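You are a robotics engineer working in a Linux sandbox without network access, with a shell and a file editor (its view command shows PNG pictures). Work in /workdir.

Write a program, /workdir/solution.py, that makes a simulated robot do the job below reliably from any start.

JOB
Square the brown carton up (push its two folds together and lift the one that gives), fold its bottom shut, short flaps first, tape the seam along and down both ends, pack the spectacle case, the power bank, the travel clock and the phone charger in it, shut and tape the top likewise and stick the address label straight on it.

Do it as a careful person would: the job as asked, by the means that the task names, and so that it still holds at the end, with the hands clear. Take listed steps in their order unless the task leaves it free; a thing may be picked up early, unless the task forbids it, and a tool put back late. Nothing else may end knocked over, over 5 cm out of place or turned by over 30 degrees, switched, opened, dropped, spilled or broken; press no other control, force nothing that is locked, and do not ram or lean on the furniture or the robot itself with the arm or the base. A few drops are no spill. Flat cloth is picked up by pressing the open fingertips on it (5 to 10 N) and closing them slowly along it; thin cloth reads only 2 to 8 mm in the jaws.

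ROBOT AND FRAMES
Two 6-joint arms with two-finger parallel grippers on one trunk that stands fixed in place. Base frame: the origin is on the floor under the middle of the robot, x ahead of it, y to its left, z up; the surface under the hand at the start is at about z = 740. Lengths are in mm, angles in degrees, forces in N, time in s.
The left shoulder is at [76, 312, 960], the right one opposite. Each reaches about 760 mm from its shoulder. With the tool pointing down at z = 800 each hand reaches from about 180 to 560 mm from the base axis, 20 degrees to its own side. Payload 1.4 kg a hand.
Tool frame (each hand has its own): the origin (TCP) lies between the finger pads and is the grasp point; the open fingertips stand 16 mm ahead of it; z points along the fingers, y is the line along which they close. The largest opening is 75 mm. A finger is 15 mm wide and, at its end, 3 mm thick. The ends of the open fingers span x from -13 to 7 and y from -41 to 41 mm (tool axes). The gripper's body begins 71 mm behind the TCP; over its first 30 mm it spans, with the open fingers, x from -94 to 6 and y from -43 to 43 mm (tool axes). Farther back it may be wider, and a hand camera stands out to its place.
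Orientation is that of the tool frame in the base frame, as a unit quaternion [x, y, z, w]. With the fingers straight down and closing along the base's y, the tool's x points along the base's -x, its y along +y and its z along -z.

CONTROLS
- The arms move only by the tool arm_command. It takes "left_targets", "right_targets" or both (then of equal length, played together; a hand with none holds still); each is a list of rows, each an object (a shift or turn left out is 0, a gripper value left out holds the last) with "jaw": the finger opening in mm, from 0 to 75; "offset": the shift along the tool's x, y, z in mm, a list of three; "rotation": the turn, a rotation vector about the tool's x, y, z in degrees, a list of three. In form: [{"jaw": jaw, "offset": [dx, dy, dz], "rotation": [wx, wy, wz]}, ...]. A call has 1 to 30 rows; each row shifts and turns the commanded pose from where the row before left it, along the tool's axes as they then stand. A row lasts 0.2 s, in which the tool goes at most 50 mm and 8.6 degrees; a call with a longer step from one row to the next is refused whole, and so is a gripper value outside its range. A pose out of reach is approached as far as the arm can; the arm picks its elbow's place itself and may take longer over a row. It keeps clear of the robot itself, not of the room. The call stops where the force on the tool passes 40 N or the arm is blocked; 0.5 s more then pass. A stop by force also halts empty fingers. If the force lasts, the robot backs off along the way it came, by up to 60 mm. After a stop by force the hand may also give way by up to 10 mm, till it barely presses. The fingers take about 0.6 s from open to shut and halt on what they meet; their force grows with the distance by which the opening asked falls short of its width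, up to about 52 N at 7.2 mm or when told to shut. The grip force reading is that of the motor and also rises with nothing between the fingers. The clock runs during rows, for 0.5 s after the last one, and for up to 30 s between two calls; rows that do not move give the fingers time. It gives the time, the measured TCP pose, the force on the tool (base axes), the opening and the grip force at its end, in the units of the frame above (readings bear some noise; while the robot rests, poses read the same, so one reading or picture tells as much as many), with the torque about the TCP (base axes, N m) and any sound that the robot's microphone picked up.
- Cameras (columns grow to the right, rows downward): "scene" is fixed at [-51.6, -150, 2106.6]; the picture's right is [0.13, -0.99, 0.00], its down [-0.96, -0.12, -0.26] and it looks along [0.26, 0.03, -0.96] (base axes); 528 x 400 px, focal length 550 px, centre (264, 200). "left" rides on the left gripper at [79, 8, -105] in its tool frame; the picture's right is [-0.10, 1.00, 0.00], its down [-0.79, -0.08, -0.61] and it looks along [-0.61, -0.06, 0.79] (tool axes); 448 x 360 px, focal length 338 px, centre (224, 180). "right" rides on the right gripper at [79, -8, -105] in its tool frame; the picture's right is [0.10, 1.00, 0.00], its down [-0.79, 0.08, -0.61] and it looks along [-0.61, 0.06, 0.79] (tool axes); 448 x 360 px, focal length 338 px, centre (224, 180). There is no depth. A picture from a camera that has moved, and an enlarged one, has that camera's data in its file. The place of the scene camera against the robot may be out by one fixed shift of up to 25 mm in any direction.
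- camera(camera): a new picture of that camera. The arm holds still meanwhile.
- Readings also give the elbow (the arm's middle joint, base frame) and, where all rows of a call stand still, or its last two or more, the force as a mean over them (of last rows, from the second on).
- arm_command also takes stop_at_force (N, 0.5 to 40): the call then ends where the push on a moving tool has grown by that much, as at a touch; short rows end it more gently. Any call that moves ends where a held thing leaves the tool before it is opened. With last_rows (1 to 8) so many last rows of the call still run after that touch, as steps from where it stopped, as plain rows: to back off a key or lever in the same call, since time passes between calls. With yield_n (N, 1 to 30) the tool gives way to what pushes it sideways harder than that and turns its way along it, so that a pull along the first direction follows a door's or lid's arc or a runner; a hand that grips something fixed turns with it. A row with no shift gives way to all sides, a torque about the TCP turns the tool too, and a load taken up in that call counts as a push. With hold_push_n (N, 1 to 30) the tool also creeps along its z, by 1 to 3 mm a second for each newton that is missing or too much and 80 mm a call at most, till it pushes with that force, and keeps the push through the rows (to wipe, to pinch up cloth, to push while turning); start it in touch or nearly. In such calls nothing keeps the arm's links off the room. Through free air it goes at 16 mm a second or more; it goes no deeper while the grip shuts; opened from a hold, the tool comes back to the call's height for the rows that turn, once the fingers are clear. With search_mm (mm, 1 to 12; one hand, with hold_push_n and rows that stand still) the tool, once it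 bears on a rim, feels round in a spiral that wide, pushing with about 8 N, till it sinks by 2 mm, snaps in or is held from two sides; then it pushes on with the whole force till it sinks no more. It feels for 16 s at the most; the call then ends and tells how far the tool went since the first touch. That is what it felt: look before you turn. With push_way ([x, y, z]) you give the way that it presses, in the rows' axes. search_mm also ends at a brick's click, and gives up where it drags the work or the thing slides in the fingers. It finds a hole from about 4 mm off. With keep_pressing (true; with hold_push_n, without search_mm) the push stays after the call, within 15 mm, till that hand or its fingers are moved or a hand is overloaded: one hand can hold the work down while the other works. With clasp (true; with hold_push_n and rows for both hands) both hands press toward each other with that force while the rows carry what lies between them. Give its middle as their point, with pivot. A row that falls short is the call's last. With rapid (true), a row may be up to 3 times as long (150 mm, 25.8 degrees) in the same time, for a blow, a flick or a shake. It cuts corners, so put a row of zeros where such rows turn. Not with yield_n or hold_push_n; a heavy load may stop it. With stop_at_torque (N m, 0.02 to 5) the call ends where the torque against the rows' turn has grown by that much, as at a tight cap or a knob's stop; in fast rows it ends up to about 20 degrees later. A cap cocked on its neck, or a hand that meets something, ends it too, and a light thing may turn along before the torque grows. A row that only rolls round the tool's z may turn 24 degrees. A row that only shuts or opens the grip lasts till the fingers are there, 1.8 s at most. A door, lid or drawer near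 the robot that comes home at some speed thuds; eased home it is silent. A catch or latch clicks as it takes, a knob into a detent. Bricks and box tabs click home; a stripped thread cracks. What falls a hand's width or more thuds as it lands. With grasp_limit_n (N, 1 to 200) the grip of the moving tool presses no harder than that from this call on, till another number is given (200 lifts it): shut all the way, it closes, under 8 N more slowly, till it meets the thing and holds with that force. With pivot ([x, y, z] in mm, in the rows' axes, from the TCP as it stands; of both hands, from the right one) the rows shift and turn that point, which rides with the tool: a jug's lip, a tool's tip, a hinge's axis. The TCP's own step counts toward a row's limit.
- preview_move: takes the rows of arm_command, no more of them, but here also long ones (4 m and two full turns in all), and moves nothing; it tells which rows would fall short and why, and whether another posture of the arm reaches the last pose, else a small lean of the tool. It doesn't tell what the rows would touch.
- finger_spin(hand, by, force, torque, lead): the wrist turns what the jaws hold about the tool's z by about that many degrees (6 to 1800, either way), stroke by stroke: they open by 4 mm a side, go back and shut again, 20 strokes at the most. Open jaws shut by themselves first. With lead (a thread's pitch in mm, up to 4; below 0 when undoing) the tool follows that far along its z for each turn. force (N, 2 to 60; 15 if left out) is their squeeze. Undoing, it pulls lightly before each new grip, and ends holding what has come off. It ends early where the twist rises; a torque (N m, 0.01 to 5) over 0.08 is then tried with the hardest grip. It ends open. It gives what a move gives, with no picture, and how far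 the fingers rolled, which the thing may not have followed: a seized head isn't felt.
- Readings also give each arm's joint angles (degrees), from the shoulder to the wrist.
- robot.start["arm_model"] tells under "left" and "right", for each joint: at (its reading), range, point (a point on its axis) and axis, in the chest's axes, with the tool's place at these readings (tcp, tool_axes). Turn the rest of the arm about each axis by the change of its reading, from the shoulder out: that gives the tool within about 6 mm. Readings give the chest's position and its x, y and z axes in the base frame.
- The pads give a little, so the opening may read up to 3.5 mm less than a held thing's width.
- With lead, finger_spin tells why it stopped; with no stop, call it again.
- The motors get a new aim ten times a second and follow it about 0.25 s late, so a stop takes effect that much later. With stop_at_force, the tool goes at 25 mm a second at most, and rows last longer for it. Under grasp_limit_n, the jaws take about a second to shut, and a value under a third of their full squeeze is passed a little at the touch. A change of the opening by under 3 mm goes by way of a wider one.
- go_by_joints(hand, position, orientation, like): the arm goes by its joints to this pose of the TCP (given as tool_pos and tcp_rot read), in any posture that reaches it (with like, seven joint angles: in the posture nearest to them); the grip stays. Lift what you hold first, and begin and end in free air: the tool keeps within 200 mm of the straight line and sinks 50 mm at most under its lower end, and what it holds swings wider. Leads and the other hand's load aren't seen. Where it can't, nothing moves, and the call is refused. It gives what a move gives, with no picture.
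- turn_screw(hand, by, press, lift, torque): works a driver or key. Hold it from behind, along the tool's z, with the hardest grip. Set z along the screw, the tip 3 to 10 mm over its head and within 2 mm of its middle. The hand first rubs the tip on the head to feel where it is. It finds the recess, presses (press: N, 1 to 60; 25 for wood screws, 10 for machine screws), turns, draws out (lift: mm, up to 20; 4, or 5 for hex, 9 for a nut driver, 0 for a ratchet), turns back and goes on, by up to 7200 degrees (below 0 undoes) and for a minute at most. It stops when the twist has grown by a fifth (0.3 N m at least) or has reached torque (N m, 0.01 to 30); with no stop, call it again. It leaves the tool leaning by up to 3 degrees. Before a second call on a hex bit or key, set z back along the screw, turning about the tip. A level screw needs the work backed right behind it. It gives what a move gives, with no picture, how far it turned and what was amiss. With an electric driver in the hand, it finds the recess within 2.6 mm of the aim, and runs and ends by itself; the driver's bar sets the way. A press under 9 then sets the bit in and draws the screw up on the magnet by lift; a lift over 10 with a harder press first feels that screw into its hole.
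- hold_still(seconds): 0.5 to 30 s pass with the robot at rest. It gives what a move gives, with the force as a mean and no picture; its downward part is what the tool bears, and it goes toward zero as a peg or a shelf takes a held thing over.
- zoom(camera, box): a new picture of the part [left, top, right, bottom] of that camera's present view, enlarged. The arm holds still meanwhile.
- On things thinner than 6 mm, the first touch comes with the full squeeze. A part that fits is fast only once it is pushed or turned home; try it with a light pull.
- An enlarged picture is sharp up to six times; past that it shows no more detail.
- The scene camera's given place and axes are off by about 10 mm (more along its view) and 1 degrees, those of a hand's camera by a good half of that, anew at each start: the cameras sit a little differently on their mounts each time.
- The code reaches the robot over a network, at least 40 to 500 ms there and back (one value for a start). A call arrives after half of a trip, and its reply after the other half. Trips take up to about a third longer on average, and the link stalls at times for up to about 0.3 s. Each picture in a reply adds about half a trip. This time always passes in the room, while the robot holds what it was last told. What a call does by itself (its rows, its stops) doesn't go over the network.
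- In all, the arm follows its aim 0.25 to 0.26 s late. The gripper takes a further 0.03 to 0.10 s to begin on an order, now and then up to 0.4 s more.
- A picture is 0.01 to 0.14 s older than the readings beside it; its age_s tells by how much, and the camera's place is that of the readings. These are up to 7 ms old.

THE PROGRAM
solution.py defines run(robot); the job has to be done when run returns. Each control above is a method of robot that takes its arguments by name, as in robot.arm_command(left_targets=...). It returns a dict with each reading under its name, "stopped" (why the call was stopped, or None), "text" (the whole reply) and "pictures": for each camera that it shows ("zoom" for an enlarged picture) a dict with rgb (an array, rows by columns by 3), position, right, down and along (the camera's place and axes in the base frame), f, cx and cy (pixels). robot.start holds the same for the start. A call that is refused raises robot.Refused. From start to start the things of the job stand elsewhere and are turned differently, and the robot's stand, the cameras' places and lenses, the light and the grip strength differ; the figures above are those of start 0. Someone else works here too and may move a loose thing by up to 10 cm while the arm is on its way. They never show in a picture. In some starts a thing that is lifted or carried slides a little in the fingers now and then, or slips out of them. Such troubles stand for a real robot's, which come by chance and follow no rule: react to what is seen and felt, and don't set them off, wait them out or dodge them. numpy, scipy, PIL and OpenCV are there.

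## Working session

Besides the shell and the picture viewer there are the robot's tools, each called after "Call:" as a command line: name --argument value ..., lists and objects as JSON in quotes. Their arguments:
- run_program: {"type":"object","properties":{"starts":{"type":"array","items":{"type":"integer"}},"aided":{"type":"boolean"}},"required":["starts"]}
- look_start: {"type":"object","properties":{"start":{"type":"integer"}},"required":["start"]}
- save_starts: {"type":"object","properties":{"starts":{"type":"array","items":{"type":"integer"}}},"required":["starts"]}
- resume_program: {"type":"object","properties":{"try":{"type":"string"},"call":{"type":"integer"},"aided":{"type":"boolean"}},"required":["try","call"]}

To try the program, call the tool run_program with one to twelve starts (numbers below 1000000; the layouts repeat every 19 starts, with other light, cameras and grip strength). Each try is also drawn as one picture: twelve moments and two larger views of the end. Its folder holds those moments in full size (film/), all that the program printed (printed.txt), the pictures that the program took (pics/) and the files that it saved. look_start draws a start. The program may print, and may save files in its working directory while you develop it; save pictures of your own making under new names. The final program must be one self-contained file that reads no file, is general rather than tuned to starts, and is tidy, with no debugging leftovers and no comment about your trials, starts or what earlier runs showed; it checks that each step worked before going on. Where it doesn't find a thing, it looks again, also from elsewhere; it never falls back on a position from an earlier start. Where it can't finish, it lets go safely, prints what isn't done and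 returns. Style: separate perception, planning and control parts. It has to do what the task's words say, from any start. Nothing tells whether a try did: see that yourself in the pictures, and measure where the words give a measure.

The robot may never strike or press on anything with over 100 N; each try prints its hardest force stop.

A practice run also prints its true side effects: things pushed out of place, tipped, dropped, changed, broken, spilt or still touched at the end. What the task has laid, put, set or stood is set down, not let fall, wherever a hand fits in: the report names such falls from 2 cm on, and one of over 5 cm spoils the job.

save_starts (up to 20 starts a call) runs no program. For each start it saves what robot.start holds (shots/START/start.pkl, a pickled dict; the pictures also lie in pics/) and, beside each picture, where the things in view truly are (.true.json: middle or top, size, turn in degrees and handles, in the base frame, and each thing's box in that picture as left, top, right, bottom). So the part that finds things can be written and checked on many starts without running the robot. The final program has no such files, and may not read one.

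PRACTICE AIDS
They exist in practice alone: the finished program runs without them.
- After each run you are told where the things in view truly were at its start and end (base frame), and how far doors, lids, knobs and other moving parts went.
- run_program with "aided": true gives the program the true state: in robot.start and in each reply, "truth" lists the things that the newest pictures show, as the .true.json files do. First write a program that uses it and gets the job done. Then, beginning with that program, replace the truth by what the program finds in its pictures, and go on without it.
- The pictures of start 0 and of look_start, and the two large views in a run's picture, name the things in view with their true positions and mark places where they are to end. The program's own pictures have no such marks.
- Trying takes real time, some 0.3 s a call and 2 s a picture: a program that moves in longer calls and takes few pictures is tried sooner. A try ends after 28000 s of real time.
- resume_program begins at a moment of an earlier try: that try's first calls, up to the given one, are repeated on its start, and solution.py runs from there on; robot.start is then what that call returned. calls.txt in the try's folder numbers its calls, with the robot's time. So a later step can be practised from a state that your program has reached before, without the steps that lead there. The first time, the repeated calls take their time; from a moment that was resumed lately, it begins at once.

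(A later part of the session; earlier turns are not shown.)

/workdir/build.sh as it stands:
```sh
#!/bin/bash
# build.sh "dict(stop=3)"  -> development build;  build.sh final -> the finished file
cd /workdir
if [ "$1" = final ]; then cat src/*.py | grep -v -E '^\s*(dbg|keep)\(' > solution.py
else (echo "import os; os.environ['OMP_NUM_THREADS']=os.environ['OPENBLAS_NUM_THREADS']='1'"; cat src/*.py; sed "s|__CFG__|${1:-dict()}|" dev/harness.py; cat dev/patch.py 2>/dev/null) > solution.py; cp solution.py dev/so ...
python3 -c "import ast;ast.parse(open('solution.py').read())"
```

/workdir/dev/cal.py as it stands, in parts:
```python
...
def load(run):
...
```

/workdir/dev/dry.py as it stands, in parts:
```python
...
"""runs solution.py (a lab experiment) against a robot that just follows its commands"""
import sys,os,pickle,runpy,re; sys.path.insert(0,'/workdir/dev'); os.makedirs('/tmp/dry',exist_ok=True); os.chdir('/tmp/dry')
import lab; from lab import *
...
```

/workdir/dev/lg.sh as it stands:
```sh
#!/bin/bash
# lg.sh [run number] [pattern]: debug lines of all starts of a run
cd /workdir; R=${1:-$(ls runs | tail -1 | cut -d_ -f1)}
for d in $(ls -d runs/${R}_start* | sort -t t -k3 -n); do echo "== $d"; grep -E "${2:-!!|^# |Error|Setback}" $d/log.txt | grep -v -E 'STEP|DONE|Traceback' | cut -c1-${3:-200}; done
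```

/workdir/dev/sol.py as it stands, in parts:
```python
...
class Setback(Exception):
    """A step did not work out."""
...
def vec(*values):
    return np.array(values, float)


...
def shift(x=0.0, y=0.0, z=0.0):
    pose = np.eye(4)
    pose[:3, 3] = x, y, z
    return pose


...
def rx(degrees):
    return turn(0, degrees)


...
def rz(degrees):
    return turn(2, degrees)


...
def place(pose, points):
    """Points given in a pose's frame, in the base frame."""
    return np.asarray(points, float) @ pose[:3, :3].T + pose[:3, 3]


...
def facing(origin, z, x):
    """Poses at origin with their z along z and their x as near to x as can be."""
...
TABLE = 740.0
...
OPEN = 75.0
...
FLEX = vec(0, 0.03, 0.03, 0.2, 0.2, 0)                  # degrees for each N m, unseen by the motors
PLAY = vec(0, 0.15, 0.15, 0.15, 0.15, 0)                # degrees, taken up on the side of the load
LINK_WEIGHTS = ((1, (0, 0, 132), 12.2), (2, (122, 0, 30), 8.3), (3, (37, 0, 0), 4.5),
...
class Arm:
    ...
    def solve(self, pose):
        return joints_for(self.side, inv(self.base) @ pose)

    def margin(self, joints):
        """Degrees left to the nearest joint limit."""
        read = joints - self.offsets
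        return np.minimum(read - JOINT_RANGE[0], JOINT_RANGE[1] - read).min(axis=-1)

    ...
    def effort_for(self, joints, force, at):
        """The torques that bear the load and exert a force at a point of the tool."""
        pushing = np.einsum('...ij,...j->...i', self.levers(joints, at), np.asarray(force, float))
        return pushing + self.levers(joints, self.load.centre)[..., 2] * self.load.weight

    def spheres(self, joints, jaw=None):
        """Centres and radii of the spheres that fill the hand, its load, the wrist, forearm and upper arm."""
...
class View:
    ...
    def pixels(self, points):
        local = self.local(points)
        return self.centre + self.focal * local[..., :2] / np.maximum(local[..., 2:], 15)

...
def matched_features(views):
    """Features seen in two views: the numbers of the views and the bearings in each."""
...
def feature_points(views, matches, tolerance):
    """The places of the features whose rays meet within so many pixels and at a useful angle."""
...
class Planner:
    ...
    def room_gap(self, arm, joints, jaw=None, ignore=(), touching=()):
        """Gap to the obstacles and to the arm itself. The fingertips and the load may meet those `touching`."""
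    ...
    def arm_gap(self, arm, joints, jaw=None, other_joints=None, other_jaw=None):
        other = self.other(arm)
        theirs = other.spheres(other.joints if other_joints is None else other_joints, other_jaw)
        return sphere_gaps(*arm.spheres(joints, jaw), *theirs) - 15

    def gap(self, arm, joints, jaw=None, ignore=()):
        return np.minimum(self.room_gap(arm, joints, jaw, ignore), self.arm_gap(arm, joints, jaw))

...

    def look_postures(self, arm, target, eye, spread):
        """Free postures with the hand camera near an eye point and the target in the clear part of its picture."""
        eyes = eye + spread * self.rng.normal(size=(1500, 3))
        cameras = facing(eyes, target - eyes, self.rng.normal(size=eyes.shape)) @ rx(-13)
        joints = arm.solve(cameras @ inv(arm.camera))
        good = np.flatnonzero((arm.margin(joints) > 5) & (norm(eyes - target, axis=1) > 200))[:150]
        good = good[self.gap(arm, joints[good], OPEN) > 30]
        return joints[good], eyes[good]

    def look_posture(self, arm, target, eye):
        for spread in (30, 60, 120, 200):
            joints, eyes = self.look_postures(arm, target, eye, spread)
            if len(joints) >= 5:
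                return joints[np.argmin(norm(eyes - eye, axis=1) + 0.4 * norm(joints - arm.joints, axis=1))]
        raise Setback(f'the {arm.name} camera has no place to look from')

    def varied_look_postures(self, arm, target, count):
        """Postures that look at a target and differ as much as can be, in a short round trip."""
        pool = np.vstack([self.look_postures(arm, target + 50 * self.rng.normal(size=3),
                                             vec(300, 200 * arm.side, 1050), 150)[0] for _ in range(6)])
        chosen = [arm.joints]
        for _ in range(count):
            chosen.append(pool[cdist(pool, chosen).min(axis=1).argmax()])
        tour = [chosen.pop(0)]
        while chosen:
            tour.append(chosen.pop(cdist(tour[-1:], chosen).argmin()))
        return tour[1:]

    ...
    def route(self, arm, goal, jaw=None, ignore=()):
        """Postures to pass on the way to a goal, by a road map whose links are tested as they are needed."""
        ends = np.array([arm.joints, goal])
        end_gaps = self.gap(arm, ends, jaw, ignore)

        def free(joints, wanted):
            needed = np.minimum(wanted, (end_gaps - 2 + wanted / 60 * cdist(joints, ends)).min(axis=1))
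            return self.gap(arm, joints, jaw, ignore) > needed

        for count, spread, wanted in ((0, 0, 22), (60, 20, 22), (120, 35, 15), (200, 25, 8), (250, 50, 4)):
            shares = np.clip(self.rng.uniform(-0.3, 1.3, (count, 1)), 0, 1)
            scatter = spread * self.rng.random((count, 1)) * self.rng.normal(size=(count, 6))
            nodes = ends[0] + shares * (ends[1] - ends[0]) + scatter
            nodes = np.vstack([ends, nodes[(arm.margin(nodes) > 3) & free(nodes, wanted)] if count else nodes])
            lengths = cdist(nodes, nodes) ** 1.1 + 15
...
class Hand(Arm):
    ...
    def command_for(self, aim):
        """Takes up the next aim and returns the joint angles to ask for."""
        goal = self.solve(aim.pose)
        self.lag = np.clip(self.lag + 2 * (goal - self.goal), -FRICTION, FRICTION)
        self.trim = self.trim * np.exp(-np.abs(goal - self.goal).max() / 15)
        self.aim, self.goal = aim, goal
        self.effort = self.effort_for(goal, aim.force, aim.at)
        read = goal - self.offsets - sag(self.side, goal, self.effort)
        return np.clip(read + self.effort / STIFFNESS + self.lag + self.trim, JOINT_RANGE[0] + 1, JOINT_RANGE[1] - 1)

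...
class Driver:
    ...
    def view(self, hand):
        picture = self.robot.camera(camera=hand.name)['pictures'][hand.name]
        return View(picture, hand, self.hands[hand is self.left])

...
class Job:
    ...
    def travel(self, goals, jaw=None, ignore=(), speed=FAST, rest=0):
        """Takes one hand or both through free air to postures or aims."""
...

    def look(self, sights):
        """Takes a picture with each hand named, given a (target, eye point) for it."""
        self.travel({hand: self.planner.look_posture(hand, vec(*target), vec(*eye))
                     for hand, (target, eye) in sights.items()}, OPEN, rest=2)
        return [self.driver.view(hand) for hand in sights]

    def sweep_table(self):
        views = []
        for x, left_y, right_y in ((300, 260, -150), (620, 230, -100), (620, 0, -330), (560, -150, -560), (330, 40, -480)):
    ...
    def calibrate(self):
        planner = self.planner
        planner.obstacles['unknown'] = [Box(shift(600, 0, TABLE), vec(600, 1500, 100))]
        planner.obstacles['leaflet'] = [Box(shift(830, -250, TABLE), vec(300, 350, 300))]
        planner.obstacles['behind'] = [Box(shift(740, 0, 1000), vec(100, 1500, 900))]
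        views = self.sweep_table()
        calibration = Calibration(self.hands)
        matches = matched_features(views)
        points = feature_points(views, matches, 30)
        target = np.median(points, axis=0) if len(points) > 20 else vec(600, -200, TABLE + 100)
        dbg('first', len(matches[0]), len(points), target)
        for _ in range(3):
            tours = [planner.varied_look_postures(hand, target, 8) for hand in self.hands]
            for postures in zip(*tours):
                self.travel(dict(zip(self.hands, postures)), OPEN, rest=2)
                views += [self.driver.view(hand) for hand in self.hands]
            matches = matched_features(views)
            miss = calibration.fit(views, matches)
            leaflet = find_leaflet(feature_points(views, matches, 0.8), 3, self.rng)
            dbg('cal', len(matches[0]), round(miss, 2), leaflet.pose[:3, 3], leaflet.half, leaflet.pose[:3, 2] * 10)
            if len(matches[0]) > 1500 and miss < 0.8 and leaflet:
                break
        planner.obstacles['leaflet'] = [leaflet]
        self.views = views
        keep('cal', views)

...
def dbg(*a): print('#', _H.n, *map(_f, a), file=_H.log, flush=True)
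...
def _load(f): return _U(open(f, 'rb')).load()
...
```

Call:
run_program --starts '[0,3,5,9,10,18]' --aided true

```text
start 0: the program ran to its end; ended at 26 s after 19 calls; force stops 0; side effects: none; picture: runs/050_start0/film.png
truly, at the start (base frame, mm): spectacle case middle [346.0, 208.0, 757.0], turned -148.0 degrees; brown carton inside top [226.0, -117.0, 818.0], turned -85.0 degrees; power bank middle [306.0, 68.0, 751.0], turned -61.0 degrees; travel clock middle [428.0, 79.0, 753.0], turned 6.0 degrees; phone charger middle [523.0, 230.0, 754.0], turned -112.0 degrees; address label middle [530.0, 94.0, 815.0], turned -96.0 degrees; brown carton left wall middle [267.0, -78.0, 748.0], turned to 2.0 degrees (shut 90.0, open 0.0); brown carton back wall middle [283.0, -262.0, 751.0], turned to 178.0 degrees (shut 90.0, open 0.0); brown carton front top flap middle [359.0, -105.0, 742.0], turned to 0.0 degrees (shut 90.0, open 0.0); brown carton left top flap middle [352.0, -70.0, 748.0], turned to 0.0 degrees (shut 90.0, open 0.0); brown carton back top flap middle [372.0, -254.0, 751.0], turned to 0.0 degrees (shut 90.0, open 0.0); brown carton left bottom flap middle [183.0, -85.0, 748.0], turned to 0.0 degrees (shut 90.0, open 0.0); brown carton front bottom flap middle [182.0, -120.0, 742.0], turned to 0.0 degrees (shut 90.0, open 0.0); brown carton back bottom flap middle [195.0, -270.0, 751.0], turned to 0.0 degrees (shut 90.0, open 0.0); carton leaflet middle [569.0, -210.0, 883.0], turned -90.0 degrees; label feeder middle [556.0, 91.0, 777.0], turned -96.0 degrees
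truly, at the end (base frame, mm): brown carton middle [270.0, -113.0, 742.0], turned -85.0 degrees; spectacle case middle [346.0, 208.0, 757.0], turned -148.0 degrees; brown carton inside top [226.0, -117.0, 818.0], turned -85.0 degrees; power bank middle [306.0, 68.0, 751.0], turned -61.0 degrees; travel clock middle [428.0, 79.0, 753.0], turned 6.0 degrees; phone charger middle [523.0, 230.0, 754.0], turned -112.0 degrees; address label middle [530.0, 94.0, 815.0], turned -96.0 degrees; brown carton left top flap middle [352.0, -70.0, 748.0], turned to 0.0 degrees (shut 90.0, open 0.0); brown carton front top flap middle [359.0, -105.0, 742.0], turned to 0.0 degrees (shut 90.0, open 0.0); brown carton left wall middle [267.0, -78.0, 748.0], turned to 2.0 degrees (shut 90.0, open 0.0); brown carton back top flap middle [372.0, -254.0, 751.0], turned to 0.0 degrees (shut 90.0, open 0.0); brown carton left bottom flap middle [183.0, -85.0, 748.0], turned to 0.0 degrees (shut 90.0, open 0.0); carton leaflet middle [569.0, -210.0, 883.0], turned -90.0 degrees; brown carton front bottom flap middle [182.0, -120.0, 742.0], turned to 0.0 degrees (shut 90.0, open 0.0); brown carton back wall middle [283.0, -262.0, 751.0], turned to 178.0 degrees (shut 90.0, open 0.0); label feeder middle [556.0, 91.0, 777.0], turned -96.0 degrees
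truly, parts that move: brown carton left wall turns from 90 (shut) to 0 (open) degrees: 2 at the start, 2 to 2 on the way, 2 at the end; brown carton back wall turns from 90 (shut) to 0 (open) degrees: 178 at the start, 178 to 178 on the way, 178 at the end; brown carton front top flap turns from 90 (shut) to 0 (open) degrees: 0 at the start, 0 to 0 on the way, 0 at the end; brown carton left top flap turns from 90 (shut) to 0 (open) degrees: 0 at the start, 0 to 0 on the way, 0 at the end; brown carton back top flap turns from 90 (shut) to 0 (open) degrees: 0 at the start, 0 to 0 on the way, 0 at the end; brown carton left bottom flap turns from 90 (shut) to 0 (open) degrees: 0 at the start, 0 to 0 on the way, 0 at the end; brown carton front bottom flap turns from 90 (shut) to 0 (open) degrees: 0 at the start, 0 to 0 on the way, 0 at the end; brown carton back bottom flap turns from 90 (shut) to 0 (open) degrees: 0 at the start, 0 to 0 on the way, 0 at the end
FAIL 0 calibrate 19 Setback('an arm fell short of its way')
real 19 cpu 1

start 3: the program ran to its end; ended at 78 s after 45 calls; force stops 0; side effects: none; picture: runs/050_start3/film.png
truly, at the start (base frame, mm): brown carton middle [485.0, -263.0, 742.0], turned -89.0 degrees; spectacle case middle [427.0, 91.0, 757.0], turned -119.0 degrees; brown carton inside top [440.0, -264.0, 818.0], turned -89.0 degrees; power bank middle [577.0, 191.0, 751.0], turned 172.0 degrees; travel clock middle [466.0, -63.0, 753.0], turned 156.0 degrees; phone charger middle [557.0, 1.0, 754.0], turned -57.0 degrees; address label middle [683.0, 41.0, 815.0], turned -95.0 degrees; brown carton left bottom flap middle [399.0, -229.0, 748.0], turned to 0.0 degrees (shut 90.0, open 0.0); brown carton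 front bottom flap middle [396.0, -265.0, 742.0], turned to 0.0 degrees (shut 90.0, open 0.0); brown carton left wall middle [484.0, -228.0, 748.0], turned to 2.0 degrees (shut 90.0, open 0.0); brown carton back bottom flap middle [398.0, -415.0, 751.0], turned to 0.0 degrees (shut 90.0, open 0.0); brown carton left top flap middle [569.0, -227.0, 748.0], turned to 0.0 degrees (shut 90.0, open 0.0); brown carton back wall middle [487.0, -413.0, 751.0], turned to 178.0 degrees (shut 90.0, open 0.0); brown carton front top flap middle [574.0, -262.0, 742.0], turned to 0.0 degrees (shut 90.0, open 0.0); brown carton back top flap middle [576.0, -412.0, 751.0], turned to 0.0 degrees (shut 90.0, open 0.0); carton leaflet middle [705.0, -270.0, 883.0], turned -92.0 degrees
truly, at the end (base frame, mm): brown carton middle [485.0, -263.0, 742.0], turned -89.0 degrees; spectacle case middle [427.0, 91.0, 757.0], turned -119.0 degrees; brown carton inside top [440.0, -264.0, 818.0], turned -89.0 degrees; power bank middle [577.0, 191.0, 751.0], turned 172.0 degrees; travel clock middle [466.0, -63.0, 753.0], turned 156.0 degrees; phone charger middle [557.0, 1.0, 754.0], turned -57.0 degrees; address label middle [683.0, 41.0, 815.0], turned -95.0 degrees; carton leaflet middle [705.0, -270.0, 883.0], turned -92.0 degrees; brown carton left top flap middle [569.0, -227.0, 748.0], turned to 0.0 degrees (shut 90.0, open 0.0); brown carton left wall middle [484.0, -228.0, 748.0], turned to 2.0 degrees (shut 90.0, open 0.0); brown carton front top flap middle [574.0, -262.0, 742.0], turned to 0.0 degrees (shut 90.0, open 0.0); brown carton left bottom flap middle [399.0, -229.0, 748.0], turned to 0.0 degrees (shut 90.0, open 0.0); brown carton front bottom flap middle [396.0, -265.0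, 742.0], turned to 0.0 degrees (shut 90.0, open 0.0); brown carton back wall middle [487.0, -413.0, 751.0], turned to 178.0 degrees (shut 90.0, open 0.0); brown carton back top flap middle [576.0, -412.0, 751.0], turned to 0.0 degrees (shut 90.0, open 0.0); brown carton back bottom flap middle [398.0, -415.0, 751.0], turned to 0.0 degrees (shut 90.0, open 0.0)
truly, parts that move: brown carton left bottom flap turns from 90 (shut) to 0 (open) degrees: 0 at the start, 0 to 0 on the way, 0 at the end; brown carton front bottom flap turns from 90 (shut) to 0 (open) degrees: 0 at the start, 0 to 0 on the way, 0 at the end; brown carton left wall turns from 90 (shut) to 0 (open) degrees: 2 at the start, 2 to 2 on the way, 2 at the end; brown carton back bottom flap turns from 90 (shut) to 0 (open) degrees: 0 at the start, 0 to 0 on the way, 0 at the end; brown carton left top flap turns from 90 (shut) to 0 (open) degrees: 0 at the start, 0 to 0 on the way, 0 at the end; brown carton back wall turns from 90 (shut) to 0 (open) degrees: 178 at the start, 178 to 178 on the way, 178 at the end; brown carton front top flap turns from 90 (shut) to 0 (open) degrees: 0 at the start, 0 to 0 on the way, 0 at the end; brown carton back top flap turns from 90 (shut) to 0 (open) degrees: 0 at the start, 0 to 0 on the way, 0 at the end
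1@45 real 53 cpu 3

start 5: the program ran to its end; ended at 31 s after 25 calls; force stops 0; side effects: none; picture: runs/050_start5/film.png
truly, at the start (base frame, mm): spectacle case middle [461.0, 238.0, 757.0], turned -118.0 degrees; brown carton inside top [375.0, -224.0, 818.0], turned -105.0 degrees; power bank middle [452.0, 32.0, 751.0], turned -114.0 degrees; travel clock middle [332.0, 158.0, 753.0], turned 22.0 degrees; phone charger middle [466.0, 133.0, 754.0], turned -9.0 degrees; address label middle [606.0, 150.0, 815.0], turned -81.0 degrees; brown carton left bottom flap middle [345.0, -180.0, 748.0], turned to 0.0 degrees (shut 90.0, open 0.0); brown carton front bottom flap middle [332.0, -212.0, 742.0], turned to 0.0 degrees (shut 90.0, open 0.0); brown carton left wall middle [427.0, -202.0, 748.0], turned to 2.0 degrees (shut 90.0, open 0.0); brown carton back bottom flap middle [292.0, -357.0, 751.0], turned to 0.0 degrees (shut 90.0, open 0.0); brown carton back wall middle [378.0, -381.0, 751.0], turned to 178.0 degrees (shut 90.0, open 0.0); brown carton right bottom flap middle [286.0, -392.0, 744.0], turned to -0.0 degrees (shut 90.0, open 0.0); brown carton left top flap middle [509.0, -225.0, 748.0], turned to 0.0 degrees (shut 90.0, open 0.0); brown carton front top flap middle [503.0, -260.0, 742.0], turned to 0.0 degrees (shut 90.0, open 0.0); brown carton right wall middle [368.0, -415.0, 744.0], turned to 2.0 degrees (shut 90.0, open 0.0); brown carton back top flap middle [463.0, -404.0, 751.0], turned to 0.0 degrees (shut 90.0, open 0.0)
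truly, at the end (base frame, mm): brown carton middle [418.0, -236.0, 742.0], turned -105.0 degrees; spectacle case middle [461.0, 238.0, 757.0], turned -118.0 degrees; brown carton inside top [375.0, -224.0, 818.0], turned -105.0 degrees; power bank middle [452.0, 32.0, 751.0], turned -114.0 degrees; travel clock middle [332.0, 158.0, 753.0], turned 22.0 degrees; phone charger middle [466.0, 133.0, 754.0], turned -9.0 degrees; address label middle [606.0, 150.0, 815.0], turned -81.0 degrees; brown carton left bottom flap middle [345.0, -180.0, 748.0], turned to 0.0 degrees (shut 90.0, open 0.0); brown carton front bottom flap middle [332.0, -212.0, 742.0], turned to 0.0 degrees (shut 90.0, open 0.0); brown carton left wall middle [427.0, -202.0, 748.0], turned to 2.0 degrees (shut 90.0, open 0.0); brown carton back bottom flap middle [292.0, -357.0, 751.0], turned to 0.0 degrees (shut 90.0, open 0.0); brown carton left top flap middle [509.0, -225.0, 748.0], turned to 0.0 degrees (shut 90.0, open 0.0); brown carton front top flap middle [503.0, -260.0, 742.0], turned to 0.0 degrees (shut 90.0, open 0.0); brown carton right bottom flap middle [286.0, -392.0, 744.0], turned to -0.0 degrees (shut 90.0, open 0.0); brown carton back wall middle [378.0, -381.0, 751.0], turned to 178.0 degrees (shut 90.0, open 0.0)
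truly, parts that move: brown carton left bottom flap turns from 90 (shut) to 0 (open) degrees: 0 at the start, 0 to 0 on the way, 0 at the end; brown carton front bottom flap turns from 90 (shut) to 0 (open) degrees: 0 at the start, 0 to 0 on the way, 0 at the end; brown carton left wall turns from 90 (shut) to 0 (open) degrees: 2 at the start, 2 to 2 on the way, 2 at the end; brown carton back bottom flap turns from 90 (shut) to 0 (open) degrees: 0 at the start, 0 to 0 on the way, 0 at the end; brown carton back wall turns from 90 (shut) to 0 (open) degrees: 178 at the start, 178 to 178 on the way, 178 at the end; brown carton right bottom flap turns from 90 (shut) to 0 (open) degrees: -0 at the start, -0 to -0 on the way, -0 at the end; brown carton left top flap turns from 90 (shut) to 0 (open) degrees: 0 at the start, 0 to 0 on the way, 0 at the end; brown carton front top flap turns from 90 (shut) to 0 (open) degrees: 0 at the start, 0 to 0 on the way, 0 at the end
FAIL 0 calibrate 25 Setback('an arm fell short of its way')
real 22 cpu 1

start 9: the program ran to its end; ended at 76 s after 47 calls; force stops 0; side effects: none; picture: runs/050_start9/film.png
truly, at the start (base frame, mm): spectacle case middle [219.0, 194.0, 757.0], turned 149.0 degrees; brown carton inside top [295.0, -145.0, 818.0], turned -90.0 degrees; power bank middle [363.0, 45.0, 751.0], turned 102.0 degrees; travel clock middle [380.0, 220.0, 753.0], turned 115.0 degrees; phone charger middle [497.0, 243.0, 754.0], turned 21.0 degrees; address label middle [510.0, 120.0, 815.0], turned -90.0 degrees; brown carton left bottom flap middle [255.0, -110.0, 748.0], turned to 0.0 degrees (shut 90.0, open 0.0); brown carton left wall middle [340.0, -110.0, 748.0], turned to 2.0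 degrees (shut 90.0, open 0.0); brown carton front bottom flap middle [251.0, -145.0, 742.0], turned to 0.0 degrees (shut 90.0, open 0.0); brown carton left top flap middle [425.0, -110.0, 748.0], turned to 0.0 degrees (shut 90.0, open 0.0); brown carton back wall middle [340.0, -295.0, 751.0], turned to 178.0 degrees (shut 90.0, open 0.0); brown carton back bottom flap middle [251.0, -295.0, 751.0], turned to 0.0 degrees (shut 90.0, open 0.0); brown carton front top flap middle [429.0, -145.0, 742.0], turned to 0.0 degrees (shut 90.0, open 0.0); brown carton back top flap middle [429.0, -295.0, 751.0], turned to 0.0 degrees (shut 90.0, open 0.0); carton leaflet middle [569.0, -210.0, 883.0], turned -90.0 degrees; label feeder middle [536.0, 120.0, 777.0], turned -90.0 degrees
truly, at the end (base frame, mm): brown carton middle [340.0, -145.0, 742.0], turned -90.0 degrees; spectacle case middle [219.0, 194.0, 757.0], turned 149.0 degrees; brown carton inside top [295.0, -145.0, 818.0], turned -90.0 degrees; power bank middle [363.0, 45.0, 751.0], turned 102.0 degrees; travel clock middle [380.0, 220.0, 753.0], turned 115.0 degrees; phone charger middle [497.0, 243.0, 754.0], turned 21.0 degrees; address label middle [510.0, 120.0, 815.0], turned -90.0 degrees; brown carton back wall middle [340.0, -295.0, 751.0], turned to 178.0 degrees (shut 90.0, open 0.0); brown carton back top flap middle [429.0, -295.0, 751.0], turned to 0.0 degrees (shut 90.0, open 0.0); brown carton back bottom flap middle [251.0, -295.0, 751.0], turned to 0.0 degrees (shut 90.0, open 0.0); carton leaflet middle [569.0, -210.0, 883.0], turned -90.0 degrees; label feeder middle [536.0, 120.0, 777.0], turned -90.0 degrees; brown carton front top flap middle [429.0, -145.0, 742.0], turned to 0.0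 degrees (shut 90.0, open 0.0); brown carton front bottom flap middle [251.0, -145.0, 742.0], turned to 0.0 degrees (shut 90.0, open 0.0); brown carton left wall middle [340.0, -110.0, 748.0], turned to 2.0 degrees (shut 90.0, open 0.0); brown carton left top flap middle [425.0, -110.0, 748.0], turned to 0.0 degrees (shut 90.0, open 0.0)
truly, parts that move: brown carton left bottom flap turns from 90 (shut) to 0 (open) degrees: 0 at the start, 0 to 0 on the way, 0 at the end; brown carton left wall turns from 90 (shut) to 0 (open) degrees: 2 at the start, 2 to 2 on the way, 2 at the end; brown carton front bottom flap turns from 90 (shut) to 0 (open) degrees: 0 at the start, 0 to 0 on the way, 0 at the end; brown carton left top flap turns from 90 (shut) to 0 (open) degrees: 0 at the start, 0 to 0 on the way, 0 at the end; brown carton back wall turns from 90 (shut) to 0 (open) degrees: 178 at the start, 178 to 178 on the way, 178 at the end; brown carton back bottom flap turns from 90 (shut) to 0 (open) degrees: 0 at the start, 0 to 0 on the way, 0 at the end; brown carton front top flap turns from 90 (shut) to 0 (open) degrees: 0 at the start, 0 to 0 on the way, 0 at the end; brown carton back top flap turns from 90 (shut) to 0 (open) degrees: 0 at the start, 0 to 0 on the way, 0 at the end
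1@47 real 54 cpu 3

start 10: the program ran to its end; ended at 46 s after 31 calls; force stops 0; side effects: none; picture: runs/050_start10/film.png
truly, at the start (base frame, mm): brown carton middle [300.0, -230.0, 742.0], turned -88.0 degrees; spectacle case middle [283.0, 146.0, 757.0], turned 116.0 degrees; brown carton inside top [255.0, -232.0, 818.0], turned -88.0 degrees; power bank middle [271.0, -17.0, 751.0], turned -13.0 degrees; travel clock middle [429.0, -52.0, 753.0], turned -176.0 degrees; phone charger middle [440.0, 164.0, 754.0], turned -82.0 degrees; address label middle [521.0, 60.0, 815.0], turned -94.0 degrees; brown carton back top flap middle [394.0, -377.0, 751.0], turned to 0.0 degrees (shut 90.0, open 0.0); brown carton back wall middle [306.0, -380.0, 751.0], turned to 178.0 degrees (shut 90.0, open 0.0); carton leaflet middle [564.0, -310.0, 883.0], turned -91.0 degrees; brown carton front top flap middle [388.0, -227.0, 742.0], turned to 0.0 degrees (shut 90.0, open 0.0); brown carton left top flap middle [383.0, -192.0, 748.0], turned to 0.0 degrees (shut 90.0, open 0.0); brown carton left wall middle [298.0, -195.0, 748.0], turned to 2.0 degrees (shut 90.0, open 0.0); brown carton back bottom flap middle [217.0, -384.0, 751.0], turned to 0.0 degrees (shut 90.0, open 0.0); brown carton front bottom flap middle [211.0, -234.0, 742.0], turned to 0.0 degrees (shut 90.0, open 0.0); brown carton left bottom flap middle [213.0, -199.0, 748.0], turned to 0.0 degrees (shut 90.0, open 0.0)
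truly, at the end (base frame, mm): brown carton middle [300.0, -230.0, 742.0], turned -88.0 degrees; spectacle case middle [283.0, 146.0, 757.0], turned 116.0 degrees; brown carton inside top [255.0, -232.0, 818.0], turned -88.0 degrees; power bank middle [271.0, -17.0, 751.0], turned -13.0 degrees; travel clock middle [429.0, -52.0, 753.0], turned -176.0 degrees; phone charger middle [440.0, 164.0, 754.0], turned -82.0 degrees; address label middle [521.0, 60.0, 815.0], turned -94.0 degrees; label feeder middle [547.0, 58.0, 777.0], turned -94.0 degrees; brown carton left top flap middle [383.0, -192.0, 748.0], turned to 0.0 degrees (shut 90.0, open 0.0); carton leaflet middle [564.0, -310.0, 883.0], turned -91.0 degrees; brown carton left wall middle [298.0, -195.0, 748.0], turned to 2.0 degrees (shut 90.0, open 0.0); brown carton front top flap middle [388.0, -227.0, 742.0], turned to 0.0 degrees (shut 90.0, open 0.0)
truly, parts that move: brown carton back top flap turns from 90 (shut) to 0 (open) degrees: 0 at the start, 0 to 0 on the way, 0 at the end; brown carton back wall turns from 90 (shut) to 0 (open) degrees: 178 at the start, 178 to 178 on the way, 178 at the end; brown carton front top flap turns from 90 (shut) to 0 (open) degrees: 0 at the start, 0 to 0 on the way, 0 at the end; brown carton left top flap turns from 90 (shut) to 0 (open) degrees: 0 at the start, 0 to 0 on the way, 0 at the end; brown carton left wall turns from 90 (shut) to 0 (open) degrees: 2 at the start, 2 to 2 on the way, 2 at the end; brown carton back bottom flap turns from 90 (shut) to 0 (open) degrees: 0 at the start, 0 to 0 on the way, 0 at the end; brown carton front bottom flap turns from 90 (shut) to 0 (open) degrees: 0 at the start, 0 to 0 on the way, 0 at the end; brown carton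 left bottom flap turns from 90 (shut) to 0 (open) degrees: 0 at the start, 0 to 0 on the way, 0 at the end
FAIL 0 calibrate 31 Setback('an arm fell short of its way')
real 33 cpu 2

start 18: the program ran to its end; ended at 56 s after 38 calls; force stops 0; side effects: none; picture: runs/050_start18/film.png
truly, at the start (base frame, mm): brown carton middle [291.0, -139.0, 742.0], turned -80.0 degrees; spectacle case middle [268.0, 314.0, 757.0], turned 154.0 degrees; brown carton inside top [247.0, -147.0, 818.0], turned -80.0 degrees; power bank middle [264.0, 95.0, 751.0], turned -160.0 degrees; travel clock middle [389.0, 119.0, 753.0], turned -149.0 degrees; phone charger middle [381.0, 346.0, 754.0], turned -49.0 degrees; address label middle [535.0, 215.0, 815.0], turned -94.0 degrees; brown carton left wall middle [286.0, -104.0, 748.0], turned to 2.0 degrees (shut 90.0, open 0.0); brown carton left bottom flap middle [202.0, -119.0, 748.0], turned to 0.0 degrees (shut 90.0, open 0.0); brown carton left top flap middle [369.0, -90.0, 748.0], turned to 0.0 degrees (shut 90.0, open 0.0); brown carton front bottom flap middle [204.0, -154.0, 742.0], turned to 0.0 degrees (shut 90.0, open 0.0); brown carton front top flap middle [379.0, -124.0, 742.0], turned to 0.0 degrees (shut 90.0, open 0.0); label feeder middle [560.0, 213.0, 777.0], turned -94.0 degrees; brown carton back wall middle [316.0, -287.0, 751.0], turned to 178.0 degrees (shut 90.0, open 0.0); brown carton back bottom flap middle [229.0, -302.0, 751.0], turned to 0.0 degrees (shut 90.0, open 0.0); carton leaflet middle [559.0, -191.0, 883.0], turned -91.0 degrees
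truly, at the end (base frame, mm): brown carton inside top [247.0, -147.0, 818.0], turned -80.0 degrees; power bank middle [264.0, 95.0, 751.0], turned -160.0 degrees; travel clock middle [389.0, 119.0, 753.0], turned -149.0 degrees; brown carton left top flap middle [369.0, -90.0, 748.0], turned to 0.0 degrees (shut 90.0, open 0.0); brown carton front top flap middle [379.0, -124.0, 742.0], turned to 0.0 degrees (shut 90.0, open 0.0); brown carton left wall middle [286.0, -104.0, 748.0], turned to 2.0 degrees (shut 90.0, open 0.0); brown carton left bottom flap middle [202.0, -119.0, 748.0], turned to 0.0 degrees (shut 90.0, open 0.0); brown carton front bottom flap middle [204.0, -154.0, 742.0], turned to 0.0 degrees (shut 90.0, open 0.0); carton leaflet middle [559.0, -191.0, 883.0], turned -91.0 degrees; brown carton back top flap middle [404.0, -272.0, 751.0], turned to 0.0 degrees (shut 90.0, open 0.0); brown carton back wall middle [316.0, -287.0, 751.0], turned to 178.0 degrees (shut 90.0, open 0.0); brown carton right wall middle [322.0, -322.0, 744.0], turned to 2.0 degrees (shut 90.0, open 0.0); brown carton back bottom flap middle [229.0, -302.0, 751.0], turned to 0.0 degrees (shut 90.0, open 0.0); brown carton right bottom flap middle [239.0, -336.0, 744.0], turned to -0.0 degrees (shut 90.0, open 0.0); label feeder middle [560.0, 213.0, 777.0], turned -94.0 degrees; red tape gun middle [360.0, -510.0, 769.0], turned 10.0 degrees
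truly, parts that move: brown carton left wall turns from 90 (shut) to 0 (open) degrees: 2 at the start, 2 to 2 on the way, 2 at the end; brown carton left bottom flap turns from 90 (shut) to 0 (open) degrees: 0 at the start, 0 to 0 on the way, 0 at the end; brown carton left top flap turns from 90 (shut) to 0 (open) degrees: 0 at the start, 0 to 0 on the way, 0 at the end; brown carton front bottom flap turns from 90 (shut) to 0 (open) degrees: 0 at the start, 0 to 0 on the way, 0 at the end; brown carton front top flap turns from 90 (shut) to 0 (open) degrees: 0 at the start, 0 to 0 on the way, 0 at the end; brown carton back wall turns from 90 (shut) to 0 (open) degrees: 178 at the start, 178 to 178 on the way, 178 at the end; brown carton back bottom flap turns from 90 (shut) to 0 (open) degrees: 0 at the start, 0 to 0 on the way, 0 at the end; brown carton right wall turns from 90 (shut) to 0 (open) degrees: 2 at the start, 2 to 2 on the way, 2 at the end
FAIL 0 calibrate 38 Setback('an arm fell short of its way')
real 38 cpu 2
```

```bash
cd /workdir; dev/lg.sh
```

```text
== runs/050_start0
# 17 first 135 100 [523.5 -57.5 851. ]
19 arm r[286,-238,1124] w75 bw:178 carton 270,-113,742 y-85 t0 !! right hand out of reach, approached as far as the arm can: row 8 (row 8: the arm would meet the other arm; short by 31.0 mm and 6.0 de
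    raise Setback(reply['stopped'] or 'an arm fell short of its way')
<run_path>.Setback: an arm fell short of its way
== runs/050_start3
# 17 first 25 12 [ 600. -200.  840.]
# 44 cal 2462 0.5 [ 682.6 -248.6  877.7] [174.5 198.5   2. ] [-9.2  0.4  3.9]
== runs/050_start5
# 17 first 46 44 [ 637.4 -182.1  878.1]
25 arm l[359,65,1151] w75 bw:178 carton 418,-236,742 y-105 t0 !! left hand out of reach, approached as far as the arm can: row 5 (row 5: the arm would meet the other arm; short by 9.0 mm and 1.0 degre
    raise Setback(reply['stopped'] or 'an arm fell short of its way')
<run_path>.Setback: an arm fell short of its way
== runs/050_start9
# 17 first 18 17 [ 600. -200.  840.]
# 46 cal 2126 0.4 [ 549.2 -167.7  877.7] [173.9 188.1   2. ] [-9.2  0.   3.8]
== runs/050_start10
# 17 first 68 26 [543.9  47.2 802.7]
31 arm l[413,132,1009] w75 bw:178? carton 300,-230,742 y-88 t0 !! left hand out of reach, approached as far as the arm can: row 2 (row 2: the arm would meet the other arm; short by 19.0 mm and 3.0 deg
    raise Setback(reply['stopped'] or 'an arm fell short of its way')
<run_path>.Setback: an arm fell short of its way
== runs/050_start18
# 17 first 187 128 [532.9 -61.9 823.5]
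38 arm l[362,-63,978] w75 bw:178 carton 291,-139,742 y-80 t0? !! left hand out of reach, approached as far as the arm can: row 13 (row 13: the arm would meet the other arm; short by 20.0 mm and 2.0 de
    raise Setback(reply['stopped'] or 'an arm fell short of its way')
<run_path>.Setback: an arm fell short of its way
```

```bash
cd /workdir; python3 - <<'EOF'
import sys; sys.path.insert(0,'dev'); from ed import *
fn('look_postures','''
    def look_postures(self, arm, target, eye, spread, border=None):
        """Free postures with the hand camera near an eye point and the target in the clear part of its picture.

        With a border (a value of y) the arm keeps to its side of that instead of minding the other arm.
        """
        eyes = eye + spread * self.rng.normal(size=(1500, 3))
        cameras = facing(eyes, target - eyes, self.rng.normal(size=eyes.shape)) @ rx(-13)
        joints = arm.solve(cameras @ inv(arm.camera))
        good = np.flatnonzero((arm.margin(joints) > 5) & (norm(eyes - target, axis=1) > 200))[:150]
        joints, eyes = joints[good], eyes[good]
        centres, radii = arm.spheres(joints, OPEN)
        aside = (self.arm_gap(arm, joints, OPEN) if border is None
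                 else (arm.side * (centres[..., 1] - border) - radii).min(axis=-1))
        free = (aside > 20) & (self.room_gap(arm, joints, OPEN) > 28)
        return joints[free], eyes[free]
''')
rep("def look_posture(self, arm, target, eye):","def look_posture(self, arm, target, eye, border=None):")
rep("self.look_postures(arm, target, eye, spread)","self.look_postures(arm, target, eye, spread, border)")
rep("""target + 50 * self.rng.normal(size=3),
                                             vec(300, 200 * arm.side, 1050), 150)[0] for _ in range(6)])""","""target + 40 * self.rng.normal(size=3),
                                             vec(300, 200 * arm.side, 1050), 130, -40)[0] for _ in range(8)])""")
rep("""        end_gaps = self.gap(arm, ends, jaw, ignore)
""","""        end_gaps = self.gap(arm, ends, jaw, ignore)
        if end_gaps[1] < -12 or arm.margin(goal) < -1:
            raise Setback(f'the {arm.name} arm cannot take the pose that is needed')
""")
fn('look','''
    def look(self, sights):
        """Takes a picture with each hand named, given a (target, eye point) for it."""
        border = np.mean([eye[1] for _, eye in sights.values()]) if len(sights) == 2 else None
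        self.travel({hand: self.planner.look_posture(hand, vec(*target), vec(*eye), border)
                     for hand, (target, eye) in sights.items()}, OPEN, rest=2)
        return [self.driver.view(hand) for hand in sights]
''')
rep("PLAY = vec(0, 0.15, 0.15, 0.15, 0.15, 0)   ","PLAY = vec(0.15, 0.15, 0.15, 0.15, 0.15, 0)")
rep("""        self.effort = self.effort_for(goal, aim.force, aim.at)
""","""        self.effort = self.effort_for(goal, aim.force, aim.at)
        self.effort[0] += 0.3 * self.lag[0]     # the first joint bears no weight, so its drag takes up its play
""")
rep("""        matches = matched_features(views)
        points = feature_points(views, matches, 30)
        target = np.median(points, axis=0) if len(points) > 20 else vec(600, -200, TABLE + 100)
        dbg('first', len(matches[0]), len(points), target)
""","""        target = vec(600, -230, TABLE + 130)
""")
rep("varied_look_postures(hand, target, 8)","varied_look_postures(hand, target, 10)")
EOF
./build.sh; cat > dev/vw.py <<'EOF'
import sys; sys.path.insert(0,'/workdir/dev')
from sol import *
import sol, glob
from sol import _load
def sheet(ims,cols,sc=1,name='a'):
    ims=[cv2.resize(i,None,fx=sc,fy=sc,interpolation=cv2.INTER_AREA) for i in ims]; ims+=[ims[0]*0]*(-len(ims)%cols)
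    cv2.imwrite(f'/workdir/v/{name}.png',np.vstack([np.hstack(ims[i:i+cols]) for i in range(0,len(ims),cols)])[...,::-1])
def edge(im,mask,col):
    im=np.ascontiguousarray(im).copy(); cv2.drawContours(im,cv2.findContours(mask.astype(np.uint8),cv2.RETR_LIST,cv2.CHAIN_APPROX_NONE)[0],-1,col,1); return im
EOF
python3 - <<'EOF'
import sys; sys.path.insert(0,'dev'); from vw import *
V,t=_load(glob.glob('runs/050_start3/k_*cal.pkl')[0])
sheet([edge(v.rgb,v.hidden,(255,0,255)) for v in V[:12]],4,.8)
EOF
```

```text
Traceback (most recent call last):
  File "<stdin>", line 2, in <module>
NameError: name '_load' is not defined. Did you mean: 'Load'?
```

View /workdir/v/a.png

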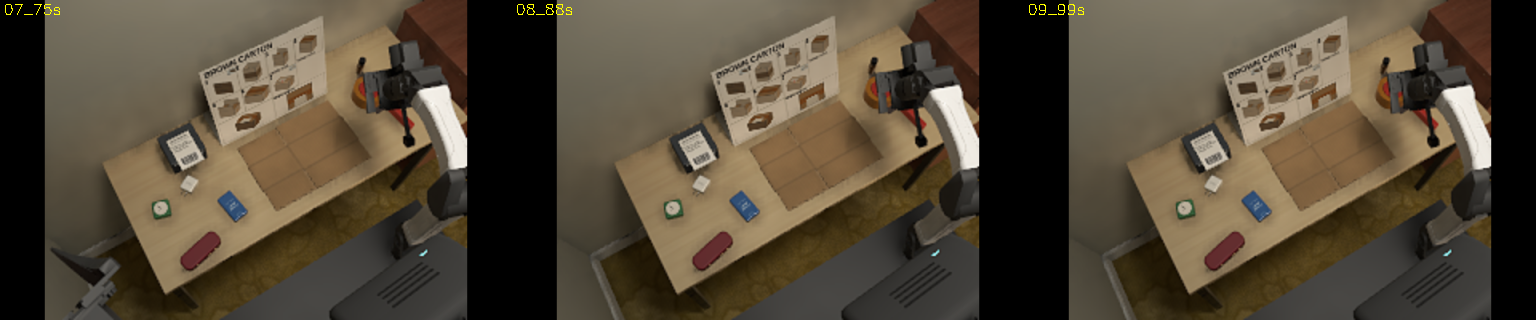

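```bash
cd /workdir; sed -i 's/^from sol import _load/from sol import _load as load/' dev/vw.py; python3 - <<'EOF'
import sys; sys.path.insert(0,'dev'); from vw import *
V,t=load(glob.glob('runs/050_start3/k_*cal.pkl')[0])
sheet([edge(v.rgb,v.hidden,(255,0,255)) for v in V[:12]],4,.8)
EOF
```

```text
(no output)
```

View /workdir/v/a.png

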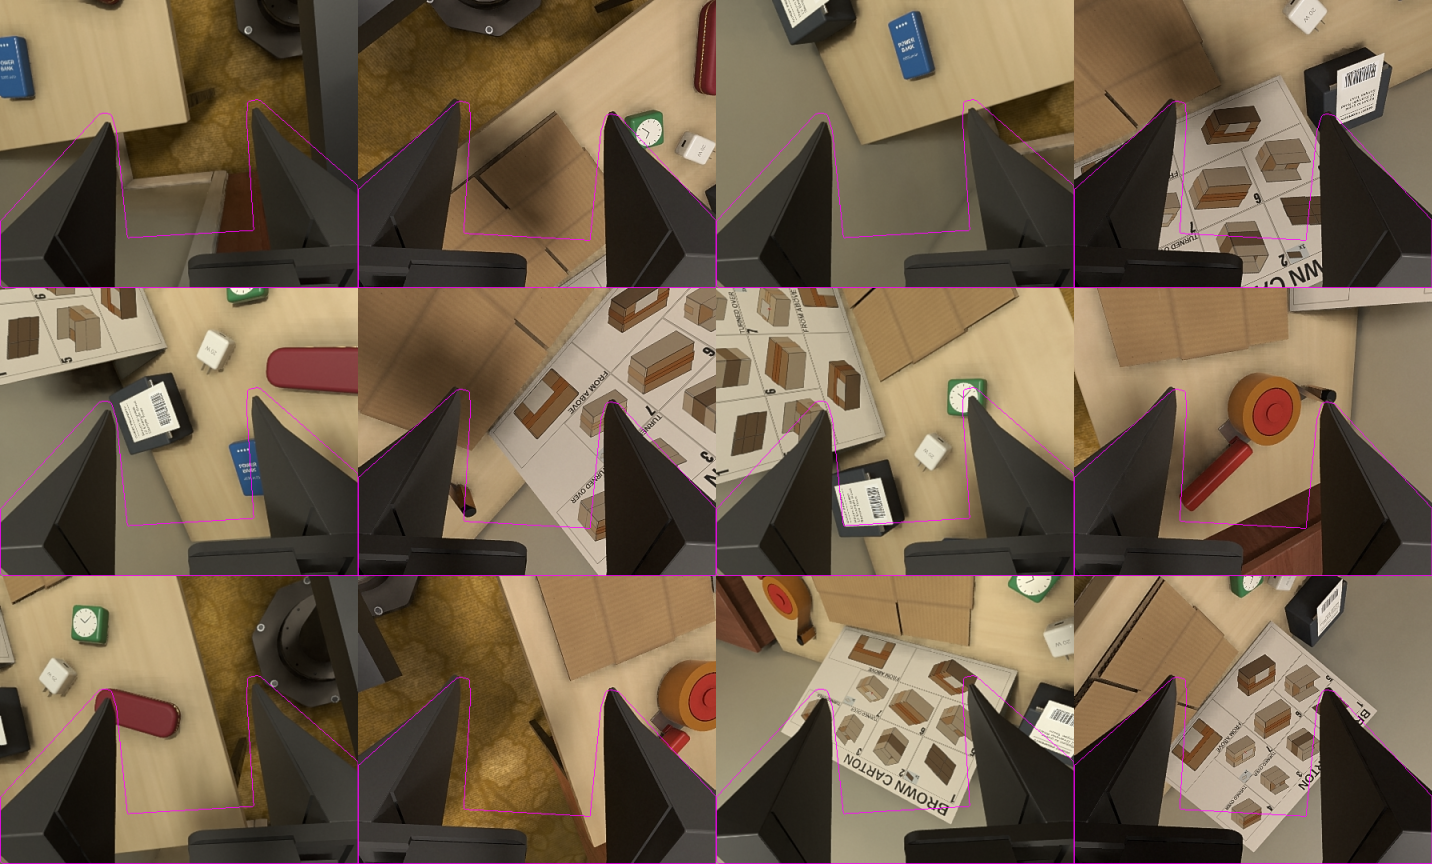

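```bash
cd /workdir; cat > /tmp/c.py <<'EOF'
import sys; sys.path.insert(0,'dev'); from vw import *
np.set_printoptions(precision=2)
for s in(3,9):
  V,t=load(glob.glob(f'runs/050_start{s}/k_*cal.pkl')[0])
  def P(n): return shift(*t[n]['centre'])@rz(t[n]['yaw'])
  g=np.array(list(product((-6,0,6),(-6,0,6),(0,))),float); G=P('red tape gun')@shift(141.5,-51) if 'red tape gun' in t else shift(378,-543,769)@rz(5)@shift(141.5,-51)
  C=P('brown carton')@rz(90)
  S={'table':np.vstack([place(C,g*3+(0,y,0)) for y in(135,-300)]),'carton':place(C,g*(15,25,1)+(0,-75,8)),'case':place(P('spectacle case'),g*2+(0,0,17)),'bank':place(P('power bank'),g*(3,6,0)+(0,0,11)),
   'clock':place(P('travel clock'),g[[0,2,6,8]]*3.5+(0,0,13)),'charger':place(P('phone charger'),g*2+(0,0,14)),'feeder':place(P('label feeder'),g[[0,1,2,6,7,8]]*(9,5,0)+(0,0,35)),'label':place(P('address label'),g[[0,1,2,6,7,8]]*(5.7,7,0)),
   'hub':place(G,g*3+(-106,60,27)),'roll':place(G,g[[1,3,5,7]]*7.7+(-106,60,25)),'handle':place(G,g*(6,.5,0)+(-230,30,14))}
  for h in('left','right'):
    ref=None
    for n,X in S.items():
        c=[]
        for v in V:
            if v.arm.name!=h: continue
            for u in v.pixels(X).round().astype(int):
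                if 2<u[0]<445 and 2<u[1]<357 and not v.hidden[u[1],u[0]]: c.append(v.rgb[u[1]-1:u[1]+2,u[0]-1:u[0]+2].mean((0,1)))
        if not c: continue
        L=np.log(np.array(c)+4); f=np.c_[L[:,0]-L[:,1],L[:,2]-L[:,1],L[:,1]]
        if ref is None: ref=np.median(f,0); print(s,h,np.median(c,0))
        print('   %-8s'%n,len(c),' '.join('%5.2f %5.2f %5.2f |'%tuple(np.percentile(f[:,k]-ref[k],(10,50,90))) for k in range(3)))
EOF
python3 /tmp/c.py
```

```text
3 left [166.39 145.06 104.11]
   table    118 -0.03  0.00  0.07 | -0.11  0.00  0.02 | -0.51  0.00  0.21 |
   carton   60  0.08  0.09  0.09 | -0.11 -0.10 -0.10 | -0.22 -0.14 -0.09 |
   case     25  0.57  0.70  0.79 |  0.30  0.31  0.33 | -1.54 -1.02 -0.78 |
   bank     21 -0.69 -0.45 -0.07 |  0.17  0.60  0.70 | -0.53 -0.47  0.05 |
   clock    29 -0.63 -0.05 -0.01 | -0.16  0.01  0.02 | -0.24  0.06  0.17 |
   charger  71 -0.11 -0.10 -0.01 |  0.03  0.19  0.21 |  0.05  0.30  0.41 |
   feeder   32 -0.17 -0.16  0.11 | -0.11  0.28  0.29 | -1.79 -0.79 -0.75 |
   label    36 -0.14 -0.12 -0.11 |  0.20  0.22  0.25 | -0.76  0.38  0.48 |
   hub      45  0.34  0.60  0.99 | -0.28 -0.13  0.02 | -1.01 -0.70 -0.46 |
   roll     20  0.05  0.29  0.75 | -0.41 -0.24 -0.05 | -0.95 -0.60  0.02 |
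   handle   33  0.12  0.63  0.69 | -0.05 -0.00  0.03 | -1.20 -1.01 -0.12 |
3 right [190.44 163.44 124.67]
   table    95 -0.01  0.00  0.02 | -0.03  0.00  0.01 | -0.35  0.00  0.08 |
   carton   46  0.09  0.09  0.12 | -0.13 -0.12 -0.11 | -0.65 -0.30 -0.23 |
   clock    22 -0.62 -0.15 -0.00 | -0.20 -0.02  0.00 | -0.42 -0.13  0.03 |
   charger  50 -0.11 -0.09 -0.00 |  0.00  0.18  0.20 | -0.07  0.15  0.28 |
   feeder   30 -0.17 -0.13 -0.06 |  0.10  0.22  0.28 | -0.99 -0.90 -0.31 |
   label    26 -0.12 -0.11 -0.10 |  0.19  0.21  0.23 | -0.93  0.13  0.30 |
   hub      19  0.75  0.99  1.04 | -0.00  0.05  0.06 | -1.66 -1.17 -1.10 |
   roll     8  0.31  0.33  0.51 | -0.69 -0.67 -0.47 | -0.78 -0.54 -0.46 |
   handle   15  0.22  1.01  1.04 | -0.03  0.00  0.04 | -1.52 -1.26 -0.36 |
9 left [160.94 154.94 132.83]
   table    66 -0.07  0.00  0.05 | -0.06  0.00  0.17 | -0.43  0.00  0.15 |
   carton   31  0.09  0.09  0.11 | -0.13 -0.12 -0.11 | -0.53 -0.22 -0.15 |
   case     3  0.45  0.47  0.48 |  0.27  0.27  0.28 | -0.74 -0.73 -0.73 |
   bank     32 -0.65 -0.54 -0.21 |  0.37  0.63  0.67 | -0.49 -0.44 -0.04 |
   clock    9 -0.66 -0.56 -0.50 | -0.22 -0.18 -0.09 | -0.67 -0.28 -0.14 |
   charger  18 -0.10 -0.10 -0.10 |  0.17  0.18  0.18 |  0.27  0.30  0.33 |
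   feeder   31 -0.18 -0.12 -0.02 |  0.02  0.19  0.27 | -1.34 -0.92 -0.62 |
   label    20 -0.17 -0.10 -0.08 |  0.14  0.19  0.28 | -0.84 -0.40  0.36 |
   hub      36  0.27  0.69  0.97 | -0.31 -0.09  0.05 | -1.06 -0.83 -0.43 |
   roll     15  0.05  0.23  0.78 | -0.33 -0.14 -0.02 | -0.99 -0.33 -0.06 |
   handle   18  0.13  0.40  0.52 | -0.01  0.02  0.08 | -0.59 -0.41 -0.01 |
9 right [178.33 161.22 130.44]
   table    37 -0.01  0.00  0.01 | -0.01  0.00  0.01 | -0.23  0.00  0.05 |
   carton   25  0.09  0.10  0.11 | -0.14 -0.13 -0.12 | -0.48 -0.32 -0.28 |
   bank     24 -0.73 -0.59 -0.09 |  0.12  0.64  0.69 | -0.68 -0.60 -0.13 |
   clock    1 -0.60 -0.60 -0.60 | -0.25 -0.25 -0.25 | -0.74 -0.74 -0.74 |
   feeder   4 -0.17 -0.15 -0.10 |  0.19  0.25  0.29 | -1.10 -0.93 -0.27 |
   label    1 -0.09 -0.09 -0.09 |  0.18  0.18  0.18 |  0.29  0.29  0.29 |
   hub      25  0.47  0.90  0.98 | -0.30  0.06  0.11 | -1.26 -1.15 -0.78 |
   roll     10  0.04  0.30  0.40 | -0.61 -0.51 -0.02 | -0.69 -0.52 -0.14 |
   handle   12  0.27  0.90  0.94 | -0.03 -0.01  0.04 | -1.72 -1.38 -0.87 |
```

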